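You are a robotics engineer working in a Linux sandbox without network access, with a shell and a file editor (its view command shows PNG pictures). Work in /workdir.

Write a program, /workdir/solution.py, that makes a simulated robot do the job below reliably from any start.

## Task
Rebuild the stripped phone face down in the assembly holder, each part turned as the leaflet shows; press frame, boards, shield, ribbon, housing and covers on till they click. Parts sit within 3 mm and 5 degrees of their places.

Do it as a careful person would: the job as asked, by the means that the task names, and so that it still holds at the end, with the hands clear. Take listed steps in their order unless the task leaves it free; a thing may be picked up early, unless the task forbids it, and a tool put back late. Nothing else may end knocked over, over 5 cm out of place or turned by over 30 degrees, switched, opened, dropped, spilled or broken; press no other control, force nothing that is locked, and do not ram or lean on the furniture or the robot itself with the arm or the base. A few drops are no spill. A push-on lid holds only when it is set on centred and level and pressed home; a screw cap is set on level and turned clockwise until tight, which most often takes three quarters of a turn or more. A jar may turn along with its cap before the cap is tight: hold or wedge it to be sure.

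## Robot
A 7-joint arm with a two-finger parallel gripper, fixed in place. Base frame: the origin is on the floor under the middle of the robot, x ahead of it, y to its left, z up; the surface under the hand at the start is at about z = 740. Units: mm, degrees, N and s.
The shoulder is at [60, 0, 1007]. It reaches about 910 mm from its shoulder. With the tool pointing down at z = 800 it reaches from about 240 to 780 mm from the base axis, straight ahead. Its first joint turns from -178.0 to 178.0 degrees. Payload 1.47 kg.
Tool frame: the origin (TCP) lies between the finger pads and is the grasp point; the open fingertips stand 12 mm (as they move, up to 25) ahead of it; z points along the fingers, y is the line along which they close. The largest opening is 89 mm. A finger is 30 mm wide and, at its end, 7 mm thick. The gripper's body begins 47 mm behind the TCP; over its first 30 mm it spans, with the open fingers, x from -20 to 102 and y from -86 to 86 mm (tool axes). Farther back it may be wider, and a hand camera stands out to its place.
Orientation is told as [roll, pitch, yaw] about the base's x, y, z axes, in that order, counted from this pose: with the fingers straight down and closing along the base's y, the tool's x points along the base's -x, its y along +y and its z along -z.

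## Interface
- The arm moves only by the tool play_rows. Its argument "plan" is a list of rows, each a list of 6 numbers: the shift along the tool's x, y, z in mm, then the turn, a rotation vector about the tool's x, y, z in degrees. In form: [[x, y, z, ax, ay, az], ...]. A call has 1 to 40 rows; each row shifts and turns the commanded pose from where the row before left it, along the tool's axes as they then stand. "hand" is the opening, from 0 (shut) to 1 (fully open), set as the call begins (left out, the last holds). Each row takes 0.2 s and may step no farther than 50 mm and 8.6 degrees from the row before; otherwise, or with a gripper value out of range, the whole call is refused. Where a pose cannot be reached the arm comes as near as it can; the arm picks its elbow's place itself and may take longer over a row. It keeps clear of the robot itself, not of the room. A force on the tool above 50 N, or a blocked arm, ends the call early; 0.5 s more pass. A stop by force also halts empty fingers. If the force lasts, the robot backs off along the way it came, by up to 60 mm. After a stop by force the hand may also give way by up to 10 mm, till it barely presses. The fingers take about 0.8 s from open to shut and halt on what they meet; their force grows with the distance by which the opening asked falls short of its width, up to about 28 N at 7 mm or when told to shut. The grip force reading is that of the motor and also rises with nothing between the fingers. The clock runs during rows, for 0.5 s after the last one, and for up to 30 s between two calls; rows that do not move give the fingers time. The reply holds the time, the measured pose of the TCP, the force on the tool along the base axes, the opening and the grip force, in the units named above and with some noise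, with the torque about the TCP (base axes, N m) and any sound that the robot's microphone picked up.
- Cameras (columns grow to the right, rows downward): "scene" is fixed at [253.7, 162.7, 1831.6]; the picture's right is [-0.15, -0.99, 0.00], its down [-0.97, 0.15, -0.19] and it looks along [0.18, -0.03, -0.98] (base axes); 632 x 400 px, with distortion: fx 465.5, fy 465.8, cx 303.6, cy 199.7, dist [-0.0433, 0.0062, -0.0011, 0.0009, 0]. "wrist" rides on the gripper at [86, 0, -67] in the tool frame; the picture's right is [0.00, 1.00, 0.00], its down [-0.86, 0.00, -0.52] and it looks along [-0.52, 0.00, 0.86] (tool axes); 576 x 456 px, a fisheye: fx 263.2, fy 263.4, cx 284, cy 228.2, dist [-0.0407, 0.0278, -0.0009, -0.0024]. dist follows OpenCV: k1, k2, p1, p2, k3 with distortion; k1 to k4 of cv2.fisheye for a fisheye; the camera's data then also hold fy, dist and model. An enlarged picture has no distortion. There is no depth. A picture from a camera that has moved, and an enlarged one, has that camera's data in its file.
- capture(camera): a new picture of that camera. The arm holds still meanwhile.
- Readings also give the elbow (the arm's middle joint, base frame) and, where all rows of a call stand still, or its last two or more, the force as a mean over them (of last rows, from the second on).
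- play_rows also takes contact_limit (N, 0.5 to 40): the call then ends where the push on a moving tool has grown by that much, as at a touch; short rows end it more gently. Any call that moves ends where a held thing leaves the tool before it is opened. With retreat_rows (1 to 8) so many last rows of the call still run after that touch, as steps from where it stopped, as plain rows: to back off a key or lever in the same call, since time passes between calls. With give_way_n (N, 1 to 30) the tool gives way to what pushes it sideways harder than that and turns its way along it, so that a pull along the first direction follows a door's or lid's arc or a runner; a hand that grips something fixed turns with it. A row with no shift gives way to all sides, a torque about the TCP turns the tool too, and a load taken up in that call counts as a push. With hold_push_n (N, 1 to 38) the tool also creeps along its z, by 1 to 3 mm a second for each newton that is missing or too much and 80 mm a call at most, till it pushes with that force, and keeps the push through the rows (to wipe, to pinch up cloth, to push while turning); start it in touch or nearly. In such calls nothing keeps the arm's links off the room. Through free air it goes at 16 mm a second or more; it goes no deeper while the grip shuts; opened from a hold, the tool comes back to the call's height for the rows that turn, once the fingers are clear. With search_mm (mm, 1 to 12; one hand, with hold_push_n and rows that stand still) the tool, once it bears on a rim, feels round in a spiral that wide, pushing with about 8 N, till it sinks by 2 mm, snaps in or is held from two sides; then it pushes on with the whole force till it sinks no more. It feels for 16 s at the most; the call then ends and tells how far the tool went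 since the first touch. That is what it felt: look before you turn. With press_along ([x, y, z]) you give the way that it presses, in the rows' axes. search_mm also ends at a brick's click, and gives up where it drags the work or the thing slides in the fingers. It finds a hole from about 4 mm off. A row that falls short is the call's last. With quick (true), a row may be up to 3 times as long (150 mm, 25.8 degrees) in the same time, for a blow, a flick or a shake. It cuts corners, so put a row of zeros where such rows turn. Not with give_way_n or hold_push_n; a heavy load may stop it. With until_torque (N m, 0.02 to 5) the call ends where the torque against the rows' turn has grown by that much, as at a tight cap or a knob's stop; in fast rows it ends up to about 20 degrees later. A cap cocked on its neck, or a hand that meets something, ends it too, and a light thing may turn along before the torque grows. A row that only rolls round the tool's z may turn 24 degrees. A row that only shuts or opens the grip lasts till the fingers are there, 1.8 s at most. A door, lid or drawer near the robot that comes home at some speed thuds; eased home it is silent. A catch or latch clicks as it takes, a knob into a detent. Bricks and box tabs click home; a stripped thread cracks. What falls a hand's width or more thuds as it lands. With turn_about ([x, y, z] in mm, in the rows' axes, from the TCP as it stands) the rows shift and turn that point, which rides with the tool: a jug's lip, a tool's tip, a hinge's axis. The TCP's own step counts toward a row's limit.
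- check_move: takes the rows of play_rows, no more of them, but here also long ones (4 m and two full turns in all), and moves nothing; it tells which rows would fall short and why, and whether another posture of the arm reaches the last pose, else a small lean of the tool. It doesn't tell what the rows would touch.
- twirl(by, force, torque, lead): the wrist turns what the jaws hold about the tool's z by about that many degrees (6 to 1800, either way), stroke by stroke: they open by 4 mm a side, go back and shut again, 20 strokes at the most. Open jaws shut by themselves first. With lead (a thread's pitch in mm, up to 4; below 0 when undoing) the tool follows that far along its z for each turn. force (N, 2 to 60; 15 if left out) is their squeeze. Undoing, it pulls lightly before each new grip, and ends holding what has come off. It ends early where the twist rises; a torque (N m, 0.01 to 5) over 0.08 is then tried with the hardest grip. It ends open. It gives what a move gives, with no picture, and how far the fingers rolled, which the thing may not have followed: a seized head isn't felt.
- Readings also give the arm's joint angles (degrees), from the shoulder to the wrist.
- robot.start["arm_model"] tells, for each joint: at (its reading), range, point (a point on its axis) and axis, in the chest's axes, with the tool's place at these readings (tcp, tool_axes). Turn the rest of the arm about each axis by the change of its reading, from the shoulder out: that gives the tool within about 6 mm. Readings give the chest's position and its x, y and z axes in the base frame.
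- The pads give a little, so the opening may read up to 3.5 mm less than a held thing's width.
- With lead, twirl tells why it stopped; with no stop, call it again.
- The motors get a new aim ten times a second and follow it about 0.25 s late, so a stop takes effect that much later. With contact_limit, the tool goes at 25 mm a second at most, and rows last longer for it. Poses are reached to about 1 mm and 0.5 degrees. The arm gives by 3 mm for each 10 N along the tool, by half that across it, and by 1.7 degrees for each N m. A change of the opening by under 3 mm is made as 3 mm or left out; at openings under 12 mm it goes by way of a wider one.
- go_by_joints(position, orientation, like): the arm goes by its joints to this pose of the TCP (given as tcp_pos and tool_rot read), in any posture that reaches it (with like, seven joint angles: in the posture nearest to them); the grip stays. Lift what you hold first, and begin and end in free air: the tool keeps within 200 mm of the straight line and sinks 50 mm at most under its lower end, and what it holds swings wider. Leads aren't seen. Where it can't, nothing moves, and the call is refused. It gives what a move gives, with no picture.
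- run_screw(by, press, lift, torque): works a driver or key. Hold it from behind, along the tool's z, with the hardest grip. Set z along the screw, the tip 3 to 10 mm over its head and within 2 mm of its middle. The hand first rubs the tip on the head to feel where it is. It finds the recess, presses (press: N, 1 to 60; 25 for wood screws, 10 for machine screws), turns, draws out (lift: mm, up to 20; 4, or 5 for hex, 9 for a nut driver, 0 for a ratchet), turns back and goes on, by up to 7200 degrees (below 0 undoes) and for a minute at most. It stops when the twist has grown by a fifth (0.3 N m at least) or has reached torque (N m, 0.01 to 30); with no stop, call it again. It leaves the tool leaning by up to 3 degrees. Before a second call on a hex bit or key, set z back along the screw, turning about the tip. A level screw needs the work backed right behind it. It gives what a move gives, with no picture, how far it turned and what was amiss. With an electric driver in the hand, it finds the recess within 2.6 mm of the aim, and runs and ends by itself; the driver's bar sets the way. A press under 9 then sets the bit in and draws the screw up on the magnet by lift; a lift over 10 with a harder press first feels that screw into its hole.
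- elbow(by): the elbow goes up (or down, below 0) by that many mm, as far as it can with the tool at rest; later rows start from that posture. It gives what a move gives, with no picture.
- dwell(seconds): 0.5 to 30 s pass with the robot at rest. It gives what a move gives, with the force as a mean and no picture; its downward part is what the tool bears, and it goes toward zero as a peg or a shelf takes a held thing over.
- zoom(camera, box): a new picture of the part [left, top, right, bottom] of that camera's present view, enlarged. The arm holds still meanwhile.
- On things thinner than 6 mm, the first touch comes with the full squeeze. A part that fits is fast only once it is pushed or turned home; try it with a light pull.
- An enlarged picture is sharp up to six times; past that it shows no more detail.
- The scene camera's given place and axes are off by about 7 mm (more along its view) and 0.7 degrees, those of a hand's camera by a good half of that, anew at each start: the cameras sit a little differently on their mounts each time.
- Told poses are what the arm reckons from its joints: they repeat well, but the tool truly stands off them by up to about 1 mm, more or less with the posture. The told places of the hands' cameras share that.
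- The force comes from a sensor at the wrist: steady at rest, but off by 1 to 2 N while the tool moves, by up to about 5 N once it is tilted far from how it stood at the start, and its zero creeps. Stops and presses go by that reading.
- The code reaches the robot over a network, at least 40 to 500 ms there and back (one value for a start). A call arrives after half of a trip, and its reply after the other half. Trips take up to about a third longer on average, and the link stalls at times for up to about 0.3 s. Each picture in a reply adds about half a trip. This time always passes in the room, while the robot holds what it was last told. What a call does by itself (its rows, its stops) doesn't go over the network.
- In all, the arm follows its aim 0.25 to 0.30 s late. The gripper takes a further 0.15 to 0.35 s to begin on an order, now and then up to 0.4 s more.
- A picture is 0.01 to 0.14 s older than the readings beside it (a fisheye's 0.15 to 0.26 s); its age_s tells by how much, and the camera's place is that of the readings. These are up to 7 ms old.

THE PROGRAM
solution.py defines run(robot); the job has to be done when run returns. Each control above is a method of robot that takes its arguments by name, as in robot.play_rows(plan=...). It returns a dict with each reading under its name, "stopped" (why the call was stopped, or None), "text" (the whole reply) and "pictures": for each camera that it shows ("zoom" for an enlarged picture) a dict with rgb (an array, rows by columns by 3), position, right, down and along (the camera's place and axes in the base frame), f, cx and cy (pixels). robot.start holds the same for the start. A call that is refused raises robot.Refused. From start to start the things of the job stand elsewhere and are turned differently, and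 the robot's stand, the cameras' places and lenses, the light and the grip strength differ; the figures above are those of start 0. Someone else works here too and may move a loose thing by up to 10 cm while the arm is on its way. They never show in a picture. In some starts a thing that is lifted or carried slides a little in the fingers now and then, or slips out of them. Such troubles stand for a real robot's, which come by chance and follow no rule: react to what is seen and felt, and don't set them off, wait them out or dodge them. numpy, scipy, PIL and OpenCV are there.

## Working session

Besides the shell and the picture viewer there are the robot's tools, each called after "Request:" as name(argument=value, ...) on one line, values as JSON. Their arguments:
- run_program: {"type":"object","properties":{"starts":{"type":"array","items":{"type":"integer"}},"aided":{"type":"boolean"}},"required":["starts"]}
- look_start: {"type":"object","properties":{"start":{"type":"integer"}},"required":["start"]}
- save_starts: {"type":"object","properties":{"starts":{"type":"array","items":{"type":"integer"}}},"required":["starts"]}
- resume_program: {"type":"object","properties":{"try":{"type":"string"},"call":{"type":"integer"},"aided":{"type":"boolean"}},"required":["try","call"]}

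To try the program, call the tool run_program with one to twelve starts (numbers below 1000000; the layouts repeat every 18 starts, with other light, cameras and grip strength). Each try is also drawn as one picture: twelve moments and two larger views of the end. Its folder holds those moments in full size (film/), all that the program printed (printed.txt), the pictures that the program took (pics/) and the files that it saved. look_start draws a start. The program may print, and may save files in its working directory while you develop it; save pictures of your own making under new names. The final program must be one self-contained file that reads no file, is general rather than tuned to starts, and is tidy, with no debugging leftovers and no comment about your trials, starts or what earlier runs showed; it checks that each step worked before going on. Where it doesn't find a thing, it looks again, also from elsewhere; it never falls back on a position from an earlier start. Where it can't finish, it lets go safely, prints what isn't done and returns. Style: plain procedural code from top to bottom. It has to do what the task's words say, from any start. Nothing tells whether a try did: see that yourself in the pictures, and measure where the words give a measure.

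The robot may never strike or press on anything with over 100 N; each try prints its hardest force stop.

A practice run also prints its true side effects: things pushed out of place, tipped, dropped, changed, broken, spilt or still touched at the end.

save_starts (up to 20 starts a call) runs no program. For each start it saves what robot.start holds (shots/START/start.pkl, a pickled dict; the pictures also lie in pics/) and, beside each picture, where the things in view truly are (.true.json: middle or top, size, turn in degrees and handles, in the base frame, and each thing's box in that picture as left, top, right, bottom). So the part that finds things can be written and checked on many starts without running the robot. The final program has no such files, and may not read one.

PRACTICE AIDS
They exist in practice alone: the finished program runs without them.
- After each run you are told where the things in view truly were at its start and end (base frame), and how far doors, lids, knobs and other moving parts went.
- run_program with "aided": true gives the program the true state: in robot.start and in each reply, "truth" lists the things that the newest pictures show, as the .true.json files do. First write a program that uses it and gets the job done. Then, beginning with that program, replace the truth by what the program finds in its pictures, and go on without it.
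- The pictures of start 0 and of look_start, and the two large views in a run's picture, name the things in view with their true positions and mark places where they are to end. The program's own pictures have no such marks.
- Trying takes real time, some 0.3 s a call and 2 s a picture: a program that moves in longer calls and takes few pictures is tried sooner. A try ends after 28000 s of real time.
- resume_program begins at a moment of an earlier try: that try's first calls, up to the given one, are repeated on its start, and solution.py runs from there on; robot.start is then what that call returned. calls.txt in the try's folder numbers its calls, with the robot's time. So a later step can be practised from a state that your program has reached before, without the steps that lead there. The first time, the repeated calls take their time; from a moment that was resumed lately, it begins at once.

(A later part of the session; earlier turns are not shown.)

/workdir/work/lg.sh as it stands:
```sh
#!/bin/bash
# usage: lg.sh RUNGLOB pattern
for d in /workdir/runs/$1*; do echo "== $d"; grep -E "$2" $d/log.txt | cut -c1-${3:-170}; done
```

Request:
run_program(starts=[1,16,12,5], aided=true)

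```text
start 1: the program ran to its end; ended at 1248 s after 609 calls; force stops 1, the hardest at 50 N; side effects: none; picture: runs/029_start1/film.png
truly, at the start (base frame, mm): copper backed screen middle [530.0, 261.0, 754.0], turned -94.0 degrees; large camera module middle [437.0, 166.0, 756.0], turned -76.0 degrees; gold camera module middle [447.0, 124.0, 756.0], turned -76.0 degrees; blue selfie camera middle [376.0, -27.0, 753.0], turned -85.0 degrees; red ear speaker middle [406.0, 114.0, 755.0], turned -76.0 degrees; round vibration motor middle [355.0, 147.0, 755.0], turned -76.0 degrees; black loudspeaker middle [314.0, 137.0, 756.0], turned -76.0 degrees; yellow headphone jack middle [365.0, 104.0, 756.0], turned -76.0 degrees; white pouch battery middle [379.0, -163.0, 755.0], turned -77.0 degrees; pocketed middle frame middle [537.0, 361.0, 756.0], turned -94.0 degrees; large teal circuit board middle [513.0, -114.0, 754.0], turned -77.0 degrees; small teal port board middle [464.0, -125.0, 755.0], turned -77.0 degrees; silver shield can middle [325.0, 94.0, 754.0], turned -76.0 degrees; orange ribbon link middle [501.0, -162.0, 753.0], turned -77.0 degrees; black inner housing middle [467.0, -274.0, 752.0], turned -96.0 degrees; steel blue back plate middle [457.0, -373.0, 754.0], turned -96.0 degrees
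truly, at the end (base frame, mm): copper backed screen middle [447.0, -25.0, 759.0], turned -90.0 degrees; pocketed middle frame middle [447.0, -25.0, 763.0], turned -90.0 degrees; black inner housing middle [447.0, -25.0, 767.0], turned -90.0 degrees; steel blue back plate middle [447.0, -25.0, 770.0], turned -91.0 degrees; twin lens cover middle [497.0, -4.0, 771.0], turned -91.0 degrees; circuit rest middle [439.0, -149.0, 746.0], turned -77.0 degrees; phone rebuild leaflet middle [706.0, -47.0, 873.0], turned -95.0 degrees; small parts rest middle [360.0, 126.0, 746.0], turned -76.0 degrees; wide parts rest middle [533.0, 311.0, 746.0], turned -94.0 degrees; wide parts rest middle [462.0, -323.0, 746.0], turned -96.0 degrees

start 16: the program ran to its end; ended at 2463 s after 929 calls; force stops 0; side effects: none; picture: runs/029_start16/film.png
truly, at the start (base frame, mm): copper backed screen middle [451.0, 295.0, 754.0], turned -121.0 degrees; large camera module middle [557.0, 182.0, 756.0], turned -92.0 degrees; gold camera module middle [556.0, 139.0, 756.0], turned -92.0 degrees; red ear speaker middle [514.0, 140.0, 755.0], turned -92.0 degrees; round vibration motor middle [473.0, 185.0, 755.0], turned -92.0 degrees; black loudspeaker middle [431.0, 187.0, 756.0], turned -92.0 degrees; yellow headphone jack middle [472.0, 141.0, 756.0], turned -92.0 degrees; white pouch battery middle [436.0, -117.0, 755.0], turned -90.0 degrees; pocketed middle frame middle [504.0, 381.0, 756.0], turned -121.0 degrees; large teal circuit board middle [577.0, -99.0, 754.0], turned -90.0 degrees; small teal port board middle [527.0, -99.0, 755.0], turned -90.0 degrees; silver shield can middle [430.0, 143.0, 754.0], turned -92.0 degrees; orange ribbon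 link middle [555.0, -143.0, 753.0], turned -90.0 degrees; black inner housing middle [462.0, -244.0, 752.0], turned -123.0 degrees; steel blue back plate middle [408.0, -328.0, 754.0], turned -123.0 degrees; twin lens cover middle [385.0, 166.0, 755.0], turned -92.0 degrees
truly, at the end (base frame, mm): copper backed screen middle [497.0, 25.0, 759.0], turned -90.0 degrees; blue selfie camera middle [485.0, -72.0, 744.0], turned 59.0 degrees; pocketed middle frame middle [497.0, 25.0, 763.0], turned -90.0 degrees; black inner housing middle [497.0, 25.0, 767.0], turned -90.0 degrees; steel blue back plate middle [497.0, 25.0, 770.0], turned -91.0 degrees; twin lens cover middle [547.0, 47.0, 771.0], turned -91.0 degrees; small parts rest middle [473.0, 163.0, 746.0], turned -92.0 degrees; circuit rest middle [497.0, -117.0, 746.0], turned -90.0 degrees; phone rebuild leaflet middle [772.0, 109.0, 873.0], turned -80.0 degrees; wide parts rest middle [477.0, 338.0, 746.0], turned -121.0 degrees; wide parts rest middle [435.0, -286.0, 746.0], turned -123.0 degrees

start 12: the program ran to its end; ended at 1158 s after 597 calls; force stops 0; side effects: none; picture: runs/029_start12/film.png
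truly, at the start (base frame, mm): copper backed screen middle [385.0, 610.0, 754.0], turned -10.0 degrees; large camera module middle [491.0, 537.0, 756.0], turned -43.0 degrees; gold camera module middle [523.0, 508.0, 756.0], turned -43.0 degrees; red ear speaker middle [495.0, 477.0, 755.0], turned -43.0 degrees; black loudspeaker middle [406.0, 445.0, 756.0], turned -43.0 degrees; yellow headphone jack middle [466.0, 446.0, 756.0], turned -43.0 degrees; white pouch battery middle [563.0, 206.0, 755.0], turned -51.0 degrees; pocketed middle frame middle [287.0, 626.0, 756.0], turned -10.0 degrees; large teal circuit board middle [661.0, 309.0, 754.0], turned -51.0 degrees; small teal port board middle [622.0, 278.0, 755.0], turned -51.0 degrees; silver shield can middle [438.0, 415.0, 754.0], turned -43.0 degrees; orange ribbon link middle [672.0, 261.0, 753.0], turned -51.0 degrees; black inner housing middle [689.0, 118.0, 752.0], turned -65.0 degrees; steel blue back plate middle [730.0, 27.0, 754.0], turned -65.0 degrees; twin lens cover middle [391.0, 396.0, 755.0], turned -43.0 degrees; circuit rest middle [610.0, 245.0, 746.0], turned -51.0 degrees
truly, at the end (base frame, mm): copper backed screen middle [546.0, 369.0, 759.0], turned -45.0 degrees; blue selfie camera middle [750.0, 327.0, 743.0], turned 1.0 degrees; pocketed middle frame middle [546.0, 369.0, 763.0], turned -45.0 degrees; black inner housing middle [546.0, 369.0, 767.0], turned -45.0 degrees; steel blue back plate middle [546.0, 369.0, 770.0], turned -45.0 degrees; twin lens cover middle [566.0, 420.0, 771.0], turned -45.0 degrees; small parts rest middle [450.0, 461.0, 747.0], turned -43.0 degrees; circuit rest middle [610.0, 245.0, 746.0], turned -51.0 degrees; phone rebuild leaflet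 middle [764.0, 500.0, 873.0], turned -51.0 degrees; wide parts rest middle [336.0, 618.0, 746.0], turned -10.0 degrees; wide parts rest middle [709.0, 73.0, 746.0], turned -65.0 degrees

start 5: the program ran to its end; ended at 1074 s after 557 calls; force stops 0; side effects: none; picture: runs/029_start5/film.png
truly, at the start (base frame, mm): copper backed screen middle [275.0, 466.0, 754.0], turned -48.0 degrees; large camera module middle [402.0, 461.0, 756.0], turned -46.0 degrees; gold camera module middle [433.0, 430.0, 756.0], turned -46.0 degrees; red ear speaker middle [403.0, 400.0, 755.0], turned -46.0 degrees; round vibration motor middle [342.0, 403.0, 755.0], turned -46.0 degrees; black loudspeaker middle [312.0, 373.0, 756.0], turned -46.0 degrees; yellow headphone jack middle [373.0, 371.0, 756.0], turned -46.0 degrees; white pouch battery middle [570.0, 178.0, 755.0], turned -36.0 degrees; pocketed middle frame middle [208.0, 540.0, 756.0], turned -48.0 degrees; large teal circuit board middle [639.0, 302.0, 754.0], turned -36.0 degrees; small teal port board middle [609.0, 262.0, 755.0], turned -36.0 degrees; silver shield can middle [342.0, 342.0, 754.0], turned -46.0 degrees; orange ribbon link middle [661.0, 259.0, 753.0], turned -36.0 degrees; black inner housing middle [720.0, 166.0, 752.0], turned -36.0 degrees; steel blue back plate middle [801.0, 108.0, 754.0], turned -36.0 degrees; twin lens cover middle [294.0, 325.0, 755.0], turned -46.0 degrees
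truly, at the end (base frame, mm): copper backed screen middle [511.0, 334.0, 759.0], turned -45.0 degrees; pocketed middle frame middle [510.0, 334.0, 763.0], turned -45.0 degrees; black inner housing middle [510.0, 334.0, 767.0], turned -45.0 degrees; steel blue back plate middle [510.0, 334.0, 770.0], turned -45.0 degrees; twin lens cover middle [530.0, 384.0, 771.0], turned -45.0 degrees; circuit rest middle [606.0, 227.0, 746.0], turned -36.0 degrees; small parts rest middle [357.0, 387.0, 746.0], turned -46.0 degrees; phone rebuild leaflet middle [624.0, 567.0, 873.0], turned -48.0 degrees; wide parts rest middle [241.0, 503.0, 746.0], turned -48.0 degrees; wide parts rest middle [761.0, 137.0, 746.0], turned -36.0 degrees
```

```bash
cd /workdir; cat work/st2.txt; work/lg.sh 029_start1/ "" >/dev/null 2>&1; for n in 1 5; do echo "== $n"; grep -E "placed|FAIL|LOST|SLID|NOPICK|drag|touched|press |aside|stray |side\?|face |50 N|force" runs/029_start$n/log.txt | grep -v "TEXT.*snap" | cut -c1-150; done
```

```text
024_start0 108 ribr:0.86/0.56 [] 389
024_start2 244 houh:0.50/0.35 heaj:0.78/0.52 [] 386
025_start1 90 shis:0.81/0.56 ['selfie camera'] 396
025_start10 113 larc:0.36/0.33 ['large camera'] 389
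025_start11 118  [] 368
025_start12 116 ribr:0.83/0.57 heaj:0.74/0.52 [] 389
025_start13 125 larc:0.38/0.37 golc:0.25/0.24 heaj:0.79/0.52 ['large camera'] 519
025_start3 110 houh:0.64/0.44 larc:0.38/0.37 selc:0.38/0.21 ['large camera', 'selfie camera'] 351
025_start4 116 shis:0.89/0.64 larc:0.38/0.37 ['large camera', 'selfie camera'] 382
025_start5 106 heaj:0.81/0.53 [] 368
025_start6 100 larc:0.37/0.37 ['large camera'] 369
025_start7 82  ['selfie camera'] 373
025_start8 76  ['selfie camera'] 393
025_start9 98 golc:0.26/0.23 [] 480
028_start14 104 shis:0.84/0.58 [] 381
028_start15 97 heaj:0.79/0.53 ['selfie camera'] 364
028_start16 74 shis:0.90/0.61 selc:0.22/0.15 [] 363
028_start17 75  [] 393
== 1
  34    84 stray selfie camera (376.05 -28.34 754.96 | -84.70 | -0.1 -0.0) (2.20 -71.36 4.95 | 5.27 | -0.2 -0.0) True
  34    84 drag 10 180
  36    90 touched 4.46
  37    94 dragged -0.04 [0.9, -0.3, 2.5]
  42   104 stray selfie camera (369.79 -28.00 755.60 | -84.84 | 0.0 0.1) (1.85 -77.61 5.60 | 5.13 | -0.1 0.1) True
  42   104 drag 10 135
  43   104 TEXT ['stops so far: 1, the hardest at 50 N', 'stopped in row 26: the force on the tool passed its limit at 50 N (the readings are from aft
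  44   111 TEXT ['stops so far: 1, the hardest at 50 N']
  45   113 TEXT ['stops so far: 1, the hardest at 50 N']
  47   121 TEXT ['stops so far: 1, the hardest at 50 N']
  48   125 stray selfie camera (369.65 -27.88 755.12 | -84.80 | -0.0 0.1) (1.74 -77.76 5.12 | 5.17 | -0.1 0.1) True
  48   125 drag 10 135
  49   125 TEXT ['stops so far: 1, the hardest at 50 N']
  50   133 TEXT ['stops so far: 1, the hardest at 50 N']
  50   134 touched 8.30
  51   134 TEXT ['stops so far: 1, the hardest at 50 N']
  51   138 dragged -1.00 [0.5, 0.1, 0.0]
  52   138 TEXT ['stops so far: 1, the hardest at 50 N']
  53   140 TEXT ['stops so far: 1, the hardest at 50 N']
  55   148 TEXT ['stops so far: 1, the hardest at 50 N']
  56   152 stray selfie camera (369.73 -27.85 755.08 | -84.89 | -0.1 0.0) (1.71 -77.68 5.09 | 5.08 | -0.2 0.1) True
  56   152 drag 10 135
  57   152 TEXT ['stops so far: 1, the hardest at 50 N']
  58   159 TEXT ['stops so far: 1, the hardest at 50 N']
  58   160 touched 8.53
  59   160 TEXT ['stops so far: 1, the hardest at 50 N']
  59   164 dragged -1.27 [0.2, 0.3, 0.0]
  60   164 TEXT ['stops so far: 1, the hardest at 50 N']
  61   166 TEXT ['stops so far: 1, the hardest at 50 N']
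  63   173 TEXT ['stops so far: 1, the hardest at 50 N']
  64   178 stray selfie camera (369.69 -27.86 755.37 | -85.06 | 0.0 0.1) (1.72 -77.72 5.37 | 4.91 | -0.1 0.1) True
  64   178 drag 10 135
  65   178 TEXT ['stops so far: 1, the hardest at 50 N']
  66   185 TEXT ['stops so far: 1, the hardest at 50 N']
  66   186 touched 8.05
  67   186 TEXT ['stops so far: 1, the hardest at 50 N']
  67   189 dragged -1.55 [0.2, 0.6, -0.1]
  68   189 TEXT ['stops so far: 1, the hardest at 50 N']
  69   191 TEXT ['stops so far: 1, the hardest at 50 N']
  71   199 TEXT ['stops so far: 1, the hardest at 50 N']
  72   203 stray selfie camera (369.91 -27.82 755.45 | -84.97 | 0.0 0.1) (1.68 -77.49 5.46 | 5.00 | -0.1 0.1) True
  72   203 drag 10 135
  73   203 TEXT ['stops so far: 1, the hardest at 50 N']
  74   211 TEXT ['stops so far: 1, the hardest at 50 N']
  74   212 touched 8.76
  75   212 TEXT ['stops so far: 1, the hardest at 50 N']
  75   215 dragged -2.64 [0.4, 0.2, 0.1]
  76   215 TEXT ['stops so far: 1, the hardest at 50 N']
  76   217 FAIL Traceback (most recent call last):   File "solution.py", line 1358, in run     clear_strays(job); snapshot(job, 'strays')     ~~~~~~~~
  77   217 TEXT ['stops so far: 1, the hardest at 50 N']
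  79   221 TEXT ['stops so far: 1, the hardest at 50 N']
  81   226 TEXT ['stops so far: 1, the hardest at 50 N']
  82   230 TEXT ['stops so far: 1, the hardest at 50 N']
  83   233 TEXT ['stops so far: 1, the hardest at 50 N']
  84   234 TEXT ['stops so far: 1, the hardest at 50 N']
  85   236 TEXT ['stops so far: 1, the hardest at 50 N']
  86   238 TEXT ['stops so far: 1, the hardest at 50 N']
  87   239 TEXT ['stops so far: 1, the hardest at 50 N']
  88   241 TEXT ['stops so far: 1, the hardest at 50 N']
  90   243 TEXT ['stops so far: 1, the hardest at 50 N']
  91   245 TEXT ['stops so far: 1, the hardest at 50 N']
  94   249 TEXT ['stops so far: 1, the hardest at 50 N']
  95   251 TEXT ['stops so far: 1, the hardest at 50 N']
  96   253 TEXT ['stops so far: 1, the hardest at 50 N']
  97   254 TEXT ['stops so far: 1, the hardest at 50 N']
  98   256 TEXT ['stops so far: 1, the hardest at 50 N']
  99   258 TEXT ['stops so far: 1, the hardest at 50 N']
 100   259 TEXT ['stops so far: 1, the hardest at 50 N']
 101   262 TEXT ['stops so far: 1, the hardest at 50 N']
 102   264 TEXT ['stops so far: 1, the hardest at 50 N']
 103   266 TEXT ['stops so far: 1, the hardest at 50 N']
 105   270 TEXT ['stops so far: 1, the hardest at 50 N']
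 106   274 placed screen 1 (-0.12 0.39 0.16 | 0.05 | 0.0 0.1) TRUE tilt 0 z [758.0, 760.0] yaw 0.0
 107   274 TEXT ['stops so far: 1, the hardest at 50 N']
 109   280 TEXT ['stops so far: 1, the hardest at 50 N']
 111   284 TEXT ['stops so far: 1, the hardest at 50 N']
 112   289 TEXT ['stops so far: 1, the hardest at 50 N']
 113   291 TEXT ['stops so far: 1, the hardest at 50 N']
 114   293 TEXT ['stops so far: 1, the hardest at 50 N']
 115   295 TEXT ['stops so far: 1, the hardest at 50 N']
 117   297 TEXT ['stops so far: 1, the hardest at 50 N']
 118   298 TEXT ['stops so far: 1, the hardest at 50 N']
 119   304 SLID frame (0.57 -0.01 -3.03 | 0.33 | -0.6 1.7)
 121   304 TEXT ['stops so far: 1, the hardest at 50 N']
 122   306 TEXT ['stops so far: 1, the hardest at 50 N']
 123   308 TEXT ['stops so far: 1, the hardest at 50 N']
 124   310 TEXT ['stops so far: 1, the hardest at 50 N']
 125   312 TEXT ['stops so far: 1, the hardest at 50 N']
 126   313 TEXT ['stops so far: 1, the hardest at 50 N']
 128   318 TEXT ['stops so far: 1, the hardest at 50 N']
 129   322 placed frame 1 (-0.07 -0.02 1.36 | 0.20 | -0.1 0.1) TRUE tilt 0 z [761.0, 767.0] yaw 0.0
 130   322 TEXT ['stops so far: 1, the hardest at 50 N']
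 131   325 TEXT ['stops so far: 1, the hardest at 50 N']
 132   331 press 26 True -3.75 [-11.4, 0.5, 25.8]
 133   331 TEXT ['stops so far: 1, the hardest at 50 N']
 134   333 TEXT ['stops so far: 1, the hardest at 50 N']
 136   338 TEXT ['stops so far: 1, the hardest at 50 N']
 137   342 placed frame 2 (0.26 0.18 0.14 | 0.08 | -0.0 0.1) TRUE tilt 0 z [760.0, 765.0] yaw 0.0
 138   342 TEXT ['stops so far: 1, the hardest at 50 N']
 140   347 TEXT ['stops so far: 1, the hardest at 50 N']
 142   352 TEXT ['stops so far: 1, the hardest at 50 N']
 143   358 TEXT ['stops so far: 1, the hardest at 50 N']
 144   361 TEXT ['stops so far: 1, the hardest at 50 N']
 146   363 TEXT ['stops so far: 1, the hardest at 50 N']
 147   364 TEXT ['stops so far: 1, the hardest at 50 N']
 150   368 TEXT ['stops so far: 1, the hardest at 50 N']
 151   370 TEXT ['stops so far: 1, the hardest at 50 N']
 152   371 TEXT ['stops so far: 1, the hardest at 50 N']
 153   373 TEXT ['stops so far: 1, the hardest at 50 N']
 154   374 TEXT ['stops so far: 1, the hardest at 50 N']
 155   375 TEXT ['stops so far: 1, the hardest at 50 N']
 156   377 TEXT ['stops so far: 1, the hardest at 50 N']
 157   379 TEXT ['stops so far: 1, the hardest at 50 N']
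 159   385 TEXT ['stops so far: 1, the hardest at 50 N']
 160   390 placed large board 1 (0.13 0.11 1.86 | 0.03 | -0.1 -0.1) TRUE tilt 0 z [765.0, 767.0] yaw -0.1
 161   390 TEXT ['stops so far: 1, the hardest at 50 N']
 162   392 TEXT ['stops so far: 1, the hardest at 50 N']
 163   398 press 26 True 0.26 [-11.3, 0.7, 25.5]
 164   398 TEXT ['stops so far: 1, the hardest at 50 N']
 165   400 TEXT ['stops so far: 1, the hardest at 50 N']
 167   404 TEXT ['stops so far: 1, the hardest at 50 N']
 168   408 placed large board 2 (0.02 -0.02 0.34 | -0.01 | -0.1 0.0) TRUE tilt 0 z [763.0, 766.0] yaw -0.1
 169   408 TEXT ['stops so far: 1, the hardest at 50 N']
 171   413 TEXT ['stops so far: 1, the hardest at 50 N']
 173   418 TEXT ['stops so far: 1, the hardest at 50 N']
 174   422 TEXT ['stops so far: 1, the hardest at 50 N']
 175   424 TEXT ['stops so far: 1, the hardest at 50 N']
 176   425 TEXT ['stops so far: 1, the hardest at 50 N']
 178   428 TEXT ['stops so far: 1, the hardest at 50 N']
 179   429 TEXT ['stops so far: 1, the hardest at 50 N']
 182   432 TEXT ['stops so far: 1, the hardest at 50 N']
 183   434 TEXT ['stops so far: 1, the hardest at 50 N']
 184   435 TEXT ['stops so far: 1, the hardest at 50 N']
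 185   437 TEXT ['stops so far: 1, the hardest at 50 N']
 186   439 TEXT ['stops so far: 1, the hardest at 50 N']
 187   440 TEXT ['stops so far: 1, the hardest at 50 N']
 188   441 TEXT ['stops so far: 1, the hardest at 50 N']
 189   443 TEXT ['stops so far: 1, the hardest at 50 N']
 190   445 TEXT ['stops so far: 1, the hardest at 50 N']
 192   448 TEXT ['stops so far: 1, the hardest at 50 N']
 193   453 placed small board 1 (0.09 0.28 1.49 | 0.43 | -0.3 0.2) TRUE tilt 0 z [765.0, 769.0] yaw 1.0
 194   453 TEXT ['stops so far: 1, the hardest at 50 N']
 195   455 TEXT ['stops so far: 1, the hardest at 50 N']
 196   460 press 26 True 2.17 [-9.6, 1.1, 26.1]
 197   460 TEXT ['stops so far: 1, the hardest at 50 N']
 198   463 TEXT ['stops so far: 1, the hardest at 50 N']
 200   467 TEXT ['stops so far: 1, the hardest at 50 N']
 201   471 placed small board 2 (0.20 0.06 0.24 | 0.25 | -0.9 0.2) TRUE tilt 0 z [763.0, 768.0] yaw -0.0
 202   471 TEXT ['stops so far: 1, the hardest at 50 N']
 204   476 TEXT ['stops so far: 1, the hardest at 50 N']
 206   480 TEXT ['stops so far: 1, the hardest at 50 N']
 207   483 TEXT ['stops so far: 1, the hardest at 50 N']
 208   485 TEXT ['stops so far: 1, the hardest at 50 N']
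 209   487 TEXT ['stops so far: 1, the hardest at 50 N']
 211   489 TEXT ['stops so far: 1, the hardest at 50 N']
 212   490 TEXT ['stops so far: 1, the hardest at 50 N']
 215   493 TEXT ['stops so far: 1, the hardest at 50 N']
 216   495 TEXT ['stops so far: 1, the hardest at 50 N']
 217   497 TEXT ['stops so far: 1, the hardest at 50 N']
 218   498 TEXT ['stops so far: 1, the hardest at 50 N']
 219   500 TEXT ['stops so far: 1, the hardest at 50 N']
 220   502 TEXT ['stops so far: 1, the hardest at 50 N']
 221   503 TEXT ['stops so far: 1, the hardest at 50 N']
 222   505 TEXT ['stops so far: 1, the hardest at 50 N']
 223   506 TEXT ['stops so far: 1, the hardest at 50 N']
 224   508 TEXT ['stops so far: 1, the hardest at 50 N']
 225   510 TEXT ['stops so far: 1, the hardest at 50 N']
 226   511 TEXT ['stops so far: 1, the hardest at 50 N']
 227   513 TEXT ['stops so far: 1, the hardest at 50 N']
 228   514 TEXT ['stops so far: 1, the hardest at 50 N']
 230   518 TEXT ['stops so far: 1, the hardest at 50 N']
 231   522 placed gold camera 1 (-0.10 0.29 0.26 | 0.19 | -0.1 0.0) TRUE tilt 0 z [761.0, 767.0] yaw -0.0
 232   522 TEXT ['stops so far: 1, the hardest at 50 N']
 234   527 TEXT ['stops so far: 1, the hardest at 50 N']
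 236   531 TEXT ['stops so far: 1, the hardest at 50 N']
 237   535 TEXT ['stops so far: 1, the hardest at 50 N']
 238   537 TEXT ['stops so far: 1, the hardest at 50 N']
 239   538 TEXT ['stops so far: 1, the hardest at 50 N']
 240   540 TEXT ['stops so far: 1, the hardest at 50 N']
 241   542 TEXT ['stops so far: 1, the hardest at 50 N']
 242   543 TEXT ['stops so far: 1, the hardest at 50 N']
 244   545 TEXT ['stops so far: 1, the hardest at 50 N']
 245   547 TEXT ['stops so far: 1, the hardest at 50 N']
 248   550 TEXT ['stops so far: 1, the hardest at 50 N']
 249   552 TEXT ['stops so far: 1, the hardest at 50 N']
 250   554 TEXT ['stops so far: 1, the hardest at 50 N']
 251   555 TEXT ['stops so far: 1, the hardest at 50 N']
 252   557 TEXT ['stops so far: 1, the hardest at 50 N']
 253   558 TEXT ['stops so far: 1, the hardest at 50 N']
 254   560 TEXT ['stops so far: 1, the hardest at 50 N']
 255   561 TEXT ['stops so far: 1, the hardest at 50 N']
 256   563 TEXT ['stops so far: 1, the hardest at 50 N']
 257   565 TEXT ['stops so far: 1, the hardest at 50 N']
 259   569 TEXT ['stops so far: 1, the hardest at 50 N']
 260   573 placed large camera 1 (0.12 -0.01 0.27 | 0.25 | 0.0 -0.0) TRUE tilt 0 z [761.0, 767.0] yaw 0.0
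 261   573 TEXT ['stops so far: 1, the hardest at 50 N']
 263   578 TEXT ['stops so far: 1, the hardest at 50 N']
 265   582 TEXT ['stops so far: 1, the hardest at 50 N']
 266   586 TEXT ['stops so far: 1, the hardest at 50 N']
 267   588 TEXT ['stops so far: 1, the hardest at 50 N']
 269   590 TEXT ['stops so far: 1, the hardest at 50 N']
 270   592 TEXT ['stops so far: 1, the hardest at 50 N']
 273   595 TEXT ['stops so far: 1, the hardest at 50 N']
 274   597 TEXT ['stops so far: 1, the hardest at 50 N']
 275   599 TEXT ['stops so far: 1, the hardest at 50 N']
 276   600 TEXT ['stops so far: 1, the hardest at 50 N']
 277   602 TEXT ['stops so far: 1, the hardest at 50 N']
 278   604 TEXT ['stops so far: 1, the hardest at 50 N']
 279   605 TEXT ['stops so far: 1, the hardest at 50 N']
 280   606 TEXT ['stops so far: 1, the hardest at 50 N']
 281   608 TEXT ['stops so far: 1, the hardest at 50 N']
 282   610 TEXT ['stops so far: 1, the hardest at 50 N']
 284   614 TEXT ['stops so far: 1, the hardest at 50 N']
 285   618 placed ear speaker 1 (-0.87 0.10 -0.38 | -0.00 | -0.3 0.1) TRUE tilt 0 z [761.0, 766.0] yaw 0.0
 286   618 TEXT ['stops so far: 1, the hardest at 50 N']
 288   622 TEXT ['stops so far: 1, the hardest at 50 N']
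 289   627 drag 10 150
 290   627 TEXT ['stops so far: 1, the hardest at 50 N']
 291   632 TEXT ['stops so far: 1, the hardest at 50 N']
 291   634 touched 4.33
 292   634 TEXT ['stops so far: 1, the hardest at 50 N']
 292   637 dragged -0.87 [1.2, 0.4, 2.7]
 293   637 TEXT ['stops so far: 1, the hardest at 50 N']
 294   639 TEXT ['stops so far: 1, the hardest at 50 N']
 296   643 TEXT ['stops so far: 1, the hardest at 50 N']
 298   647 TEXT ['stops so far: 1, the hardest at 50 N']
 299   651 TEXT ['stops so far: 1, the hardest at 50 N']
 299   653 NOPICK -0.18 stopped in row 8: the force on the tool changed by as much as was asked; the commanded pose now lies on the row's line, as far
 300   653 TEXT ['stops so far: 1, the hardest at 50 N']
 301   655 TEXT ['stops so far: 1, the hardest at 50 N']
 303   659 TEXT ['stops so far: 1, the hardest at 50 N']
 305   664 TEXT ['stops so far: 1, the hardest at 50 N']
 306   667 TEXT ['stops so far: 1, the hardest at 50 N']
 306   670 NOPICK -0.18 stopped in row 8: the force on the tool changed by as much as was asked; the commanded pose now lies on the row's line, as far
 307   670 TEXT ['stops so far: 1, the hardest at 50 N']
 308   672 TEXT ['stops so far: 1, the hardest at 50 N']
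< truncated lines 257-301 >
...dest at 50 N']
 368   779 TEXT ['stops so far: 1, the hardest at 50 N']
 371   782 TEXT ['stops so far: 1, the hardest at 50 N']
 372   784 TEXT ['stops so far: 1, the hardest at 50 N']
 373   786 TEXT ['stops so far: 1, the hardest at 50 N']
 374   787 TEXT ['stops so far: 1, the hardest at 50 N']
 375   789 TEXT ['stops so far: 1, the hardest at 50 N']
 376   790 TEXT ['stops so far: 1, the hardest at 50 N']
 377   792 TEXT ['stops so far: 1, the hardest at 50 N']
 378   793 TEXT ['stops so far: 1, the hardest at 50 N']
 380   797 TEXT ['stops so far: 1, the hardest at 50 N']
 381   801 placed loudspeaker 1 (-0.02 -0.08 -0.49 | 0.03 | -0.2 -0.0) TRUE tilt 0 z [761.0, 767.0] yaw -0.0
 382   801 TEXT ['stops so far: 1, the hardest at 50 N']
 384   806 TEXT ['stops so far: 1, the hardest at 50 N']
 386   810 TEXT ['stops so far: 1, the hardest at 50 N']
 387   813 TEXT ['stops so far: 1, the hardest at 50 N']
 388   816 TEXT ['stops so far: 1, the hardest at 50 N']
 390   818 TEXT ['stops so far: 1, the hardest at 50 N']
 391   819 TEXT ['stops so far: 1, the hardest at 50 N']
 394   822 TEXT ['stops so far: 1, the hardest at 50 N']
 395   824 TEXT ['stops so far: 1, the hardest at 50 N']
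 396   825 TEXT ['stops so far: 1, the hardest at 50 N']
 397   827 TEXT ['stops so far: 1, the hardest at 50 N']
 398   828 TEXT ['stops so far: 1, the hardest at 50 N']
 399   830 TEXT ['stops so far: 1, the hardest at 50 N']
 400   831 TEXT ['stops so far: 1, the hardest at 50 N']
 401   833 TEXT ['stops so far: 1, the hardest at 50 N']
 402   835 TEXT ['stops so far: 1, the hardest at 50 N']
 404   839 TEXT ['stops so far: 1, the hardest at 50 N']
 405   843 placed headphone jack 1 (0.29 -0.06 0.12 | 0.11 | -0.1 0.0) TRUE tilt 0 z [761.0, 767.0] yaw 0.0
 406   843 TEXT ['stops so far: 1, the hardest at 50 N']
 408   847 TEXT ['stops so far: 1, the hardest at 50 N']
 410   852 TEXT ['stops so far: 1, the hardest at 50 N']
 411   857 TEXT ['stops so far: 1, the hardest at 50 N']
 412   859 TEXT ['stops so far: 1, the hardest at 50 N']
 413   861 TEXT ['stops so far: 1, the hardest at 50 N']
 415   863 TEXT ['stops so far: 1, the hardest at 50 N']
 416   864 TEXT ['stops so far: 1, the hardest at 50 N']
 419   868 TEXT ['stops so far: 1, the hardest at 50 N']
 420   870 TEXT ['stops so far: 1, the hardest at 50 N']
 421   872 TEXT ['stops so far: 1, the hardest at 50 N']
 422   873 TEXT ['stops so far: 1, the hardest at 50 N']
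 423   875 TEXT ['stops so far: 1, the hardest at 50 N']
 424   876 TEXT ['stops so far: 1, the hardest at 50 N']
 425   878 TEXT ['stops so far: 1, the hardest at 50 N']
 426   880 TEXT ['stops so far: 1, the hardest at 50 N']
 428   884 TEXT ['stops so far: 1, the hardest at 50 N']
 429   888 placed battery 1 (0.24 -0.15 -0.06 | 0.20 | -0.1 -0.1) TRUE tilt 0 z [761.0, 766.0] yaw -0.1
 430   888 TEXT ['stops so far: 1, the hardest at 50 N']
 432   894 TEXT ['stops so far: 1, the hardest at 50 N']
 434   898 TEXT ['stops so far: 1, the hardest at 50 N']
 435   902 TEXT ['stops so far: 1, the hardest at 50 N']
 436   904 TEXT ['stops so far: 1, the hardest at 50 N']
 437   906 TEXT ['stops so far: 1, the hardest at 50 N']
 439   908 TEXT ['stops so far: 1, the hardest at 50 N']
 440   909 TEXT ['stops so far: 1, the hardest at 50 N']
 443   913 TEXT ['stops so far: 1, the hardest at 50 N']
 444   915 TEXT ['stops so far: 1, the hardest at 50 N']
 445   916 TEXT ['stops so far: 1, the hardest at 50 N']
 446   918 TEXT ['stops so far: 1, the hardest at 50 N']
 447   920 TEXT ['stops so far: 1, the hardest at 50 N']
 448   921 TEXT ['stops so far: 1, the hardest at 50 N']
 449   923 TEXT ['stops so far: 1, the hardest at 50 N']
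 450   924 TEXT ['stops so far: 1, the hardest at 50 N']
 451   926 TEXT ['stops so far: 1, the hardest at 50 N']
 452   928 TEXT ['stops so far: 1, the hardest at 50 N']
 453   929 TEXT ['stops so far: 1, the hardest at 50 N']
 454   931 TEXT ['stops so far: 1, the hardest at 50 N']
 455   933 TEXT ['stops so far: 1, the hardest at 50 N']
 457   937 TEXT ['stops so far: 1, the hardest at 50 N']
 458   941 placed shield 1 (-0.15 -0.22 1.60 | 1.35 | -0.1 -0.1) TRUE tilt 0 z [766.0, 769.0] yaw 0.9
 459   941 TEXT ['stops so far: 1, the hardest at 50 N']
 460   943 TEXT ['stops so far: 1, the hardest at 50 N']
 461   949 press 26 True -1.07 [-12.0, 1.9, 29.0]
 462   949 TEXT ['stops so far: 1, the hardest at 50 N']
 463   951 TEXT ['stops so far: 1, the hardest at 50 N']
 465   955 TEXT ['stops so far: 1, the hardest at 50 N']
 466   959 placed shield 2 (-0.11 -0.18 0.34 | 1.22 | -0.1 -0.1) TRUE tilt 0 z [765.0, 768.0] yaw 0.9
 467   959 TEXT ['stops so far: 1, the hardest at 50 N']
 469   963 TEXT ['stops so far: 1, the hardest at 50 N']
 471   968 TEXT ['stops so far: 1, the hardest at 50 N']
 472   972 TEXT ['stops so far: 1, the hardest at 50 N']
 473   974 TEXT ['stops so far: 1, the hardest at 50 N']
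 474   976 TEXT ['stops so far: 1, the hardest at 50 N']
 476   978 TEXT ['stops so far: 1, the hardest at 50 N']
 477   979 TEXT ['stops so far: 1, the hardest at 50 N']
 480   983 TEXT ['stops so far: 1, the hardest at 50 N']
 481   985 TEXT ['stops so far: 1, the hardest at 50 N']
 482   986 TEXT ['stops so far: 1, the hardest at 50 N']
 483   988 TEXT ['stops so far: 1, the hardest at 50 N']
 484   990 TEXT ['stops so far: 1, the hardest at 50 N']
 485   991 TEXT ['stops so far: 1, the hardest at 50 N']
 486   993 TEXT ['stops so far: 1, the hardest at 50 N']
 487   994 TEXT ['stops so far: 1, the hardest at 50 N']
 488   996 TEXT ['stops so far: 1, the hardest at 50 N']
 489   997 TEXT ['stops so far: 1, the hardest at 50 N']
 490   999 TEXT ['stops so far: 1, the hardest at 50 N']
 491  1001 TEXT ['stops so far: 1, the hardest at 50 N']
 493  1005 TEXT ['stops so far: 1, the hardest at 50 N']
 494  1009 placed ribbon 1 (-0.04 0.34 1.74 | 0.02 | 0.0 0.3) TRUE tilt 0 z [767.0, 769.0] yaw 0.0
 495  1009 TEXT ['stops so far: 1, the hardest at 50 N']
 496  1012 TEXT ['stops so far: 1, the hardest at 50 N']
 497  1018 press 26 True -0.86 [-10.8, 1.5, 25.4]
 498  1018 TEXT ['stops so far: 1, the hardest at 50 N']
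 499  1020 TEXT ['stops so far: 1, the hardest at 50 N']
 501  1024 TEXT ['stops so far: 1, the hardest at 50 N']
 502  1028 placed ribbon 2 (0.03 0.14 0.47 | 0.03 | 0.1 0.3) TRUE tilt 0 z [765.0, 768.0] yaw 0.0
 503  1028 TEXT ['stops so far: 1, the hardest at 50 N']
 505  1033 TEXT ['stops so far: 1, the hardest at 50 N']
 507  1038 TEXT ['stops so far: 1, the hardest at 50 N']
 508  1042 TEXT ['stops so far: 1, the hardest at 50 N']
 509  1045 TEXT ['stops so far: 1, the hardest at 50 N']
 510  1046 TEXT ['stops so far: 1, the hardest at 50 N']
 511  1048 TEXT ['stops so far: 1, the hardest at 50 N']
 512  1050 TEXT ['stops so far: 1, the hardest at 50 N']
 514  1052 TEXT ['stops so far: 1, the hardest at 50 N']
 515  1053 TEXT ['stops so far: 1, the hardest at 50 N']
 518  1058 TEXT ['stops so far: 1, the hardest at 50 N']
 519  1060 TEXT ['stops so far: 1, the hardest at 50 N']
 520  1061 TEXT ['stops so far: 1, the hardest at 50 N']
 521  1063 TEXT ['stops so far: 1, the hardest at 50 N']
 522  1064 TEXT ['stops so far: 1, the hardest at 50 N']
 523  1066 TEXT ['stops so far: 1, the hardest at 50 N']
 524  1068 TEXT ['stops so far: 1, the hardest at 50 N']
 525  1070 TEXT ['stops so far: 1, the hardest at 50 N']
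 526  1072 TEXT ['stops so far: 1, the hardest at 50 N']
 528  1076 TEXT ['stops so far: 1, the hardest at 50 N']
 529  1081 placed housing 1 (0.10 -0.18 1.19 | 0.05 | 0.0 -0.2) TRUE tilt 0 z [766.0, 771.0] yaw 0.0
 530  1081 TEXT ['stops so far: 1, the hardest at 50 N']
 531  1084 TEXT ['stops so far: 1, the hardest at 50 N']
 532  1090 press 26 True -1.16 [-9.1, 0.4, 26.2]
 533  1090 TEXT ['stops so far: 1, the hardest at 50 N']
 534  1092 TEXT ['stops so far: 1, the hardest at 50 N']
 536  1096 TEXT ['stops so far: 1, the hardest at 50 N']
 537  1100 placed housing 2 (-0.05 0.20 0.01 | -0.16 | 0.1 -0.1) TRUE tilt 0 z [764.0, 769.0] yaw 0.0
 538  1100 TEXT ['stops so far: 1, the hardest at 50 N']
 540  1106 TEXT ['stops so far: 1, the hardest at 50 N']
 542  1110 TEXT ['stops so far: 1, the hardest at 50 N']
 543  1116 TEXT ['stops so far: 1, the hardest at 50 N']
 544  1118 TEXT ['stops so far: 1, the hardest at 50 N']
 546  1120 TEXT ['stops so far: 1, the hardest at 50 N']
 547  1122 TEXT ['stops so far: 1, the hardest at 50 N']
 548  1127 SLID back plate (-0.19 0.01 0.52 | -0.23 | -0.5 0.2)
 550  1127 TEXT ['stops so far: 1, the hardest at 50 N']
 551  1129 TEXT ['stops so far: 1, the hardest at 50 N']
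 552  1130 TEXT ['stops so far: 1, the hardest at 50 N']
 553  1132 TEXT ['stops so far: 1, the hardest at 50 N']
 554  1134 TEXT ['stops so far: 1, the hardest at 50 N']
 555  1136 TEXT ['stops so far: 1, the hardest at 50 N']
 556  1138 TEXT ['stops so far: 1, the hardest at 50 N']
 558  1142 TEXT ['stops so far: 1, the hardest at 50 N']
 559  1146 placed back plate 1 (-0.26 -0.26 1.86 | -1.39 | 0.2 -0.0) TRUE tilt 0 z [771.0, 772.0] yaw -1.0
 560  1146 TEXT ['stops so far: 1, the hardest at 50 N']
 561  1149 TEXT ['stops so far: 1, the hardest at 50 N']
 562  1155 press 26 True -0.82 [-10.0, 1.8, 25.8]
 563  1155 TEXT ['stops so far: 1, the hardest at 50 N']
 564  1157 TEXT ['stops so far: 1, the hardest at 50 N']
 566  1161 TEXT ['stops so far: 1, the hardest at 50 N']
 567  1165 placed back plate 2 (-0.15 0.11 0.47 | -1.42 | 0.1 -0.2) TRUE tilt 0 z [769.0, 771.0] yaw -1.0
 568  1165 TEXT ['stops so far: 1, the hardest at 50 N']
 570  1170 TEXT ['stops so far: 1, the hardest at 50 N']
 572  1175 TEXT ['stops so far: 1, the hardest at 50 N']
 573  1179 TEXT ['stops so far: 1, the hardest at 50 N']
 574  1181 TEXT ['stops so far: 1, the hardest at 50 N']
 576  1183 TEXT ['stops so far: 1, the hardest at 50 N']
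 577  1184 TEXT ['stops so far: 1, the hardest at 50 N']
 580  1188 TEXT ['stops so far: 1, the hardest at 50 N']
 581  1190 TEXT ['stops so far: 1, the hardest at 50 N']
 582  1192 TEXT ['stops so far: 1, the hardest at 50 N']
 583  1194 TEXT ['stops so far: 1, the hardest at 50 N']
 584  1195 TEXT ['stops so far: 1, the hardest at 50 N']
 585  1197 TEXT ['stops so far: 1, the hardest at 50 N']
 586  1198 TEXT ['stops so far: 1, the hardest at 50 N']
 587  1200 TEXT ['stops so far: 1, the hardest at 50 N']
 588  1201 TEXT ['stops so far: 1, the hardest at 50 N']
 589  1203 TEXT ['stops so far: 1, the hardest at 50 N']
 590  1205 TEXT ['stops so far: 1, the hardest at 50 N']
 592  1209 TEXT ['stops so far: 1, the hardest at 50 N']
 593  1213 placed lens cover 1 (1.25 0.11 1.67 | 1.63 | 0.3 0.4) 
 594  1213 TEXT ['stops so far: 1, the hardest at 50 N']
 595  1216 TEXT ['stops so far: 1, the hardest at 50 N']
 595  1218 touched -0.78
 596  1218 TEXT ['stops so far: 1, the hardest at 50 N']
 596  1219 dragged -0.98 [0.6, 0.0, 2.4]
 597  1219 TEXT ['stops so far: 1, the hardest at 50 N']
 598  1221 TEXT ['stops so far: 1, the hardest at 50 N']
 600  1225 TEXT ['stops so far: 1, the hardest at 50 N']
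 601  1229 placed lens cover 2 (0.70 -0.28 1.27 | -0.76 | 0.3 -0.1) 
 602  1229 TEXT ['stops so far: 1, the hardest at 50 N']
 603  1232 TEXT ['stops so far: 1, the hardest at 50 N']
 604  1238 press 26 True -1.51 [-10.5, 1.1, 25.9]
 606  1240 TEXT ['stops so far: 1, the hardest at 50 N']
 608  1244 TEXT ['stops so far: 1, the hardest at 50 N']
 609  1248 placed lens cover 3 (0.85 0.03 0.34 | -0.60 | 0.4 0.3) 
== 5
  62   131 placed screen 1 (-0.09 0.11 0.04 | 0.04 | -0.2 0.2) TRUE tilt 0 z [758.0, 760.0] yaw 0.1
  84   176 placed frame 1 (0.04 -0.02 1.62 | 0.03 | -0.1 0.0) TRUE tilt 0 z [761.0, 767.0] yaw 0.1
  87   185 press 26 True -3.91 [-9.6, -6.8, 25.7]
  92   196 placed frame 2 (-0.01 -0.01 0.34 | 0.06 | -0.1 0.0) TRUE tilt 0 z [760.0, 765.0] yaw 0.1
 113   240 placed large board 1 (0.04 -0.47 1.37 | -0.89 | -0.3 0.1) TRUE tilt 0 z [765.0, 767.0] yaw -0.9
 116   248 press 26 True 0.02 [-11.2, -7.8, 26.4]
 121   258 placed large board 2 (0.28 -0.56 0.10 | -0.23 | -0.1 0.2) TRUE tilt 0 z [763.0, 766.0] yaw 0.1
 146   303 placed small board 1 (-0.17 -0.02 1.21 | -1.00 | -0.3 0.3) TRUE tilt 0 z [765.0, 769.0] yaw -1.0
 149   310 press 26 True 1.68 [-7.8, -5.1, 24.9]
 154   321 placed small board 2 (-0.11 -0.29 -0.07 | -0.92 | -0.0 0.1) TRUE tilt 0 z [763.0, 768.0] yaw -1.0
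 181   366 placed gold camera 1 (0.46 0.10 0.06 | -0.08 | -0.0 0.1) TRUE tilt 0 z [761.0, 767.0] yaw 0.1
 203   404 placed large camera 1 (0.12 -0.27 -0.14 | -0.80 | 0.0 0.1) TRUE tilt 0 z [761.0, 767.0] yaw -0.9
 226   445 placed ear speaker 1 (0.10 -0.42 0.19 | -0.06 | -0.1 0.1) TRUE tilt 0 z [761.0, 766.0] yaw 0.2
 232   459 NOPICK 4.94 stopped in row 7: the force on the tool changed by as much as was asked; the commanded pose now lies on the row's line, as far 
 239   476 NOPICK 0.04 stopped in row 8: the force on the tool changed by as much as was asked; the commanded pose now lies on the row's line, as far 
 252   503 aside selfie camera (416.07 240.78 745.00 | -45.06 | 0.0 0.0) (416.69 240.37 745.08 | -44.95 | 0.6 -0.1)
 276   545 placed selfie camera 4 (-0.11 0.26 -0.28 | -0.34 | -0.0 0.2) TRUE tilt 0 z [761.0, 766.0] yaw 0.2
 304   594 placed vibration motor 1 (0.27 -0.01 -0.44 | 0.12 | -0.1 0.0) TRUE tilt 0 z [761.0, 766.0] yaw 0.2
 331   640 placed loudspeaker 1 (0.06 -0.13 -0.02 | 0.11 | -0.0 0.1) TRUE tilt 0 z [761.0, 766.0] yaw 0.2
 357   684 placed headphone jack 1 (-0.18 -0.23 -0.25 | -0.14 | -0.1 0.2) TRUE tilt 0 z [761.0, 767.0] yaw 0.1
 382   730 placed battery 1 (0.09 -0.36 -0.29 | -0.03 | -0.3 0.2) TRUE tilt 0 z [761.0, 766.0] yaw 0.1
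 409   778 placed shield 1 (-0.04 -0.12 0.87 | -0.21 | -0.3 0.2) TRUE tilt 0 z [766.0, 769.0] yaw 0.1
 412   786 press 26 True -1.07 [-9.5, -7.5, 24.4]
 417   796 placed shield 2 (0.04 0.04 0.28 | -0.17 | -0.2 0.1) TRUE tilt 0 z [765.0, 768.0] yaw 0.1
 451   855 placed ribbon 1 (-0.34 -0.91 1.41 | -0.01 | -0.1 0.5) TRUE tilt 0 z [767.0, 769.0] yaw 0.1
 454   864 press 26 True -1.40 [-9.2, -6.2, 26.5]
 459   876 placed ribbon 2 (-0.37 -0.70 0.22 | -0.05 | -0.1 0.5) TRUE tilt 0 z [765.0, 768.0] yaw 0.1
 483   923 placed housing 1 (0.41 -0.37 1.11 | 0.16 | -0.0 0.0) TRUE tilt 0 z [766.0, 771.0] yaw 0.0
 486   932 press 26 False -0.83 [-9.8, -8.8, 26.5]
 487   935 press 38 True -1.33 [-15.3, -13.1, 38.0]
 492   945 placed housing 2 (0.06 -0.05 -0.15 | 0.18 | -0.0 0.0) TRUE tilt 0 z [764.0, 769.0] yaw 0.0
 518   995 placed back plate 1 (-0.29 -0.29 1.08 | -0.00 | -0.2 0.2) TRUE tilt 0 z [771.0, 772.0] yaw 0.1
 521  1003 press 26 True -0.98 [-8.5, -6.9, 25.6]
 526  1014 placed back plate 2 (-0.33 -0.56 0.12 | -0.07 | -0.1 0.1) TRUE tilt 0 z [769.0, 771.0] yaw 0.1
 549  1056 placed lens cover 1 (-0.01 0.24 1.29 | -0.24 | 0.2 -0.0) TRUE tilt 0 z [771.0, 774.0] yaw 0.1
 552  1064 press 26 True -1.11 [-8.8, -8.3, 26.1]
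 557  1074 placed lens cover 2 (0.03 0.09 -0.23 | -0.33 | 0.1 -0.1) TRUE tilt 0 z [770.0, 773.0] yaw 0.1
```

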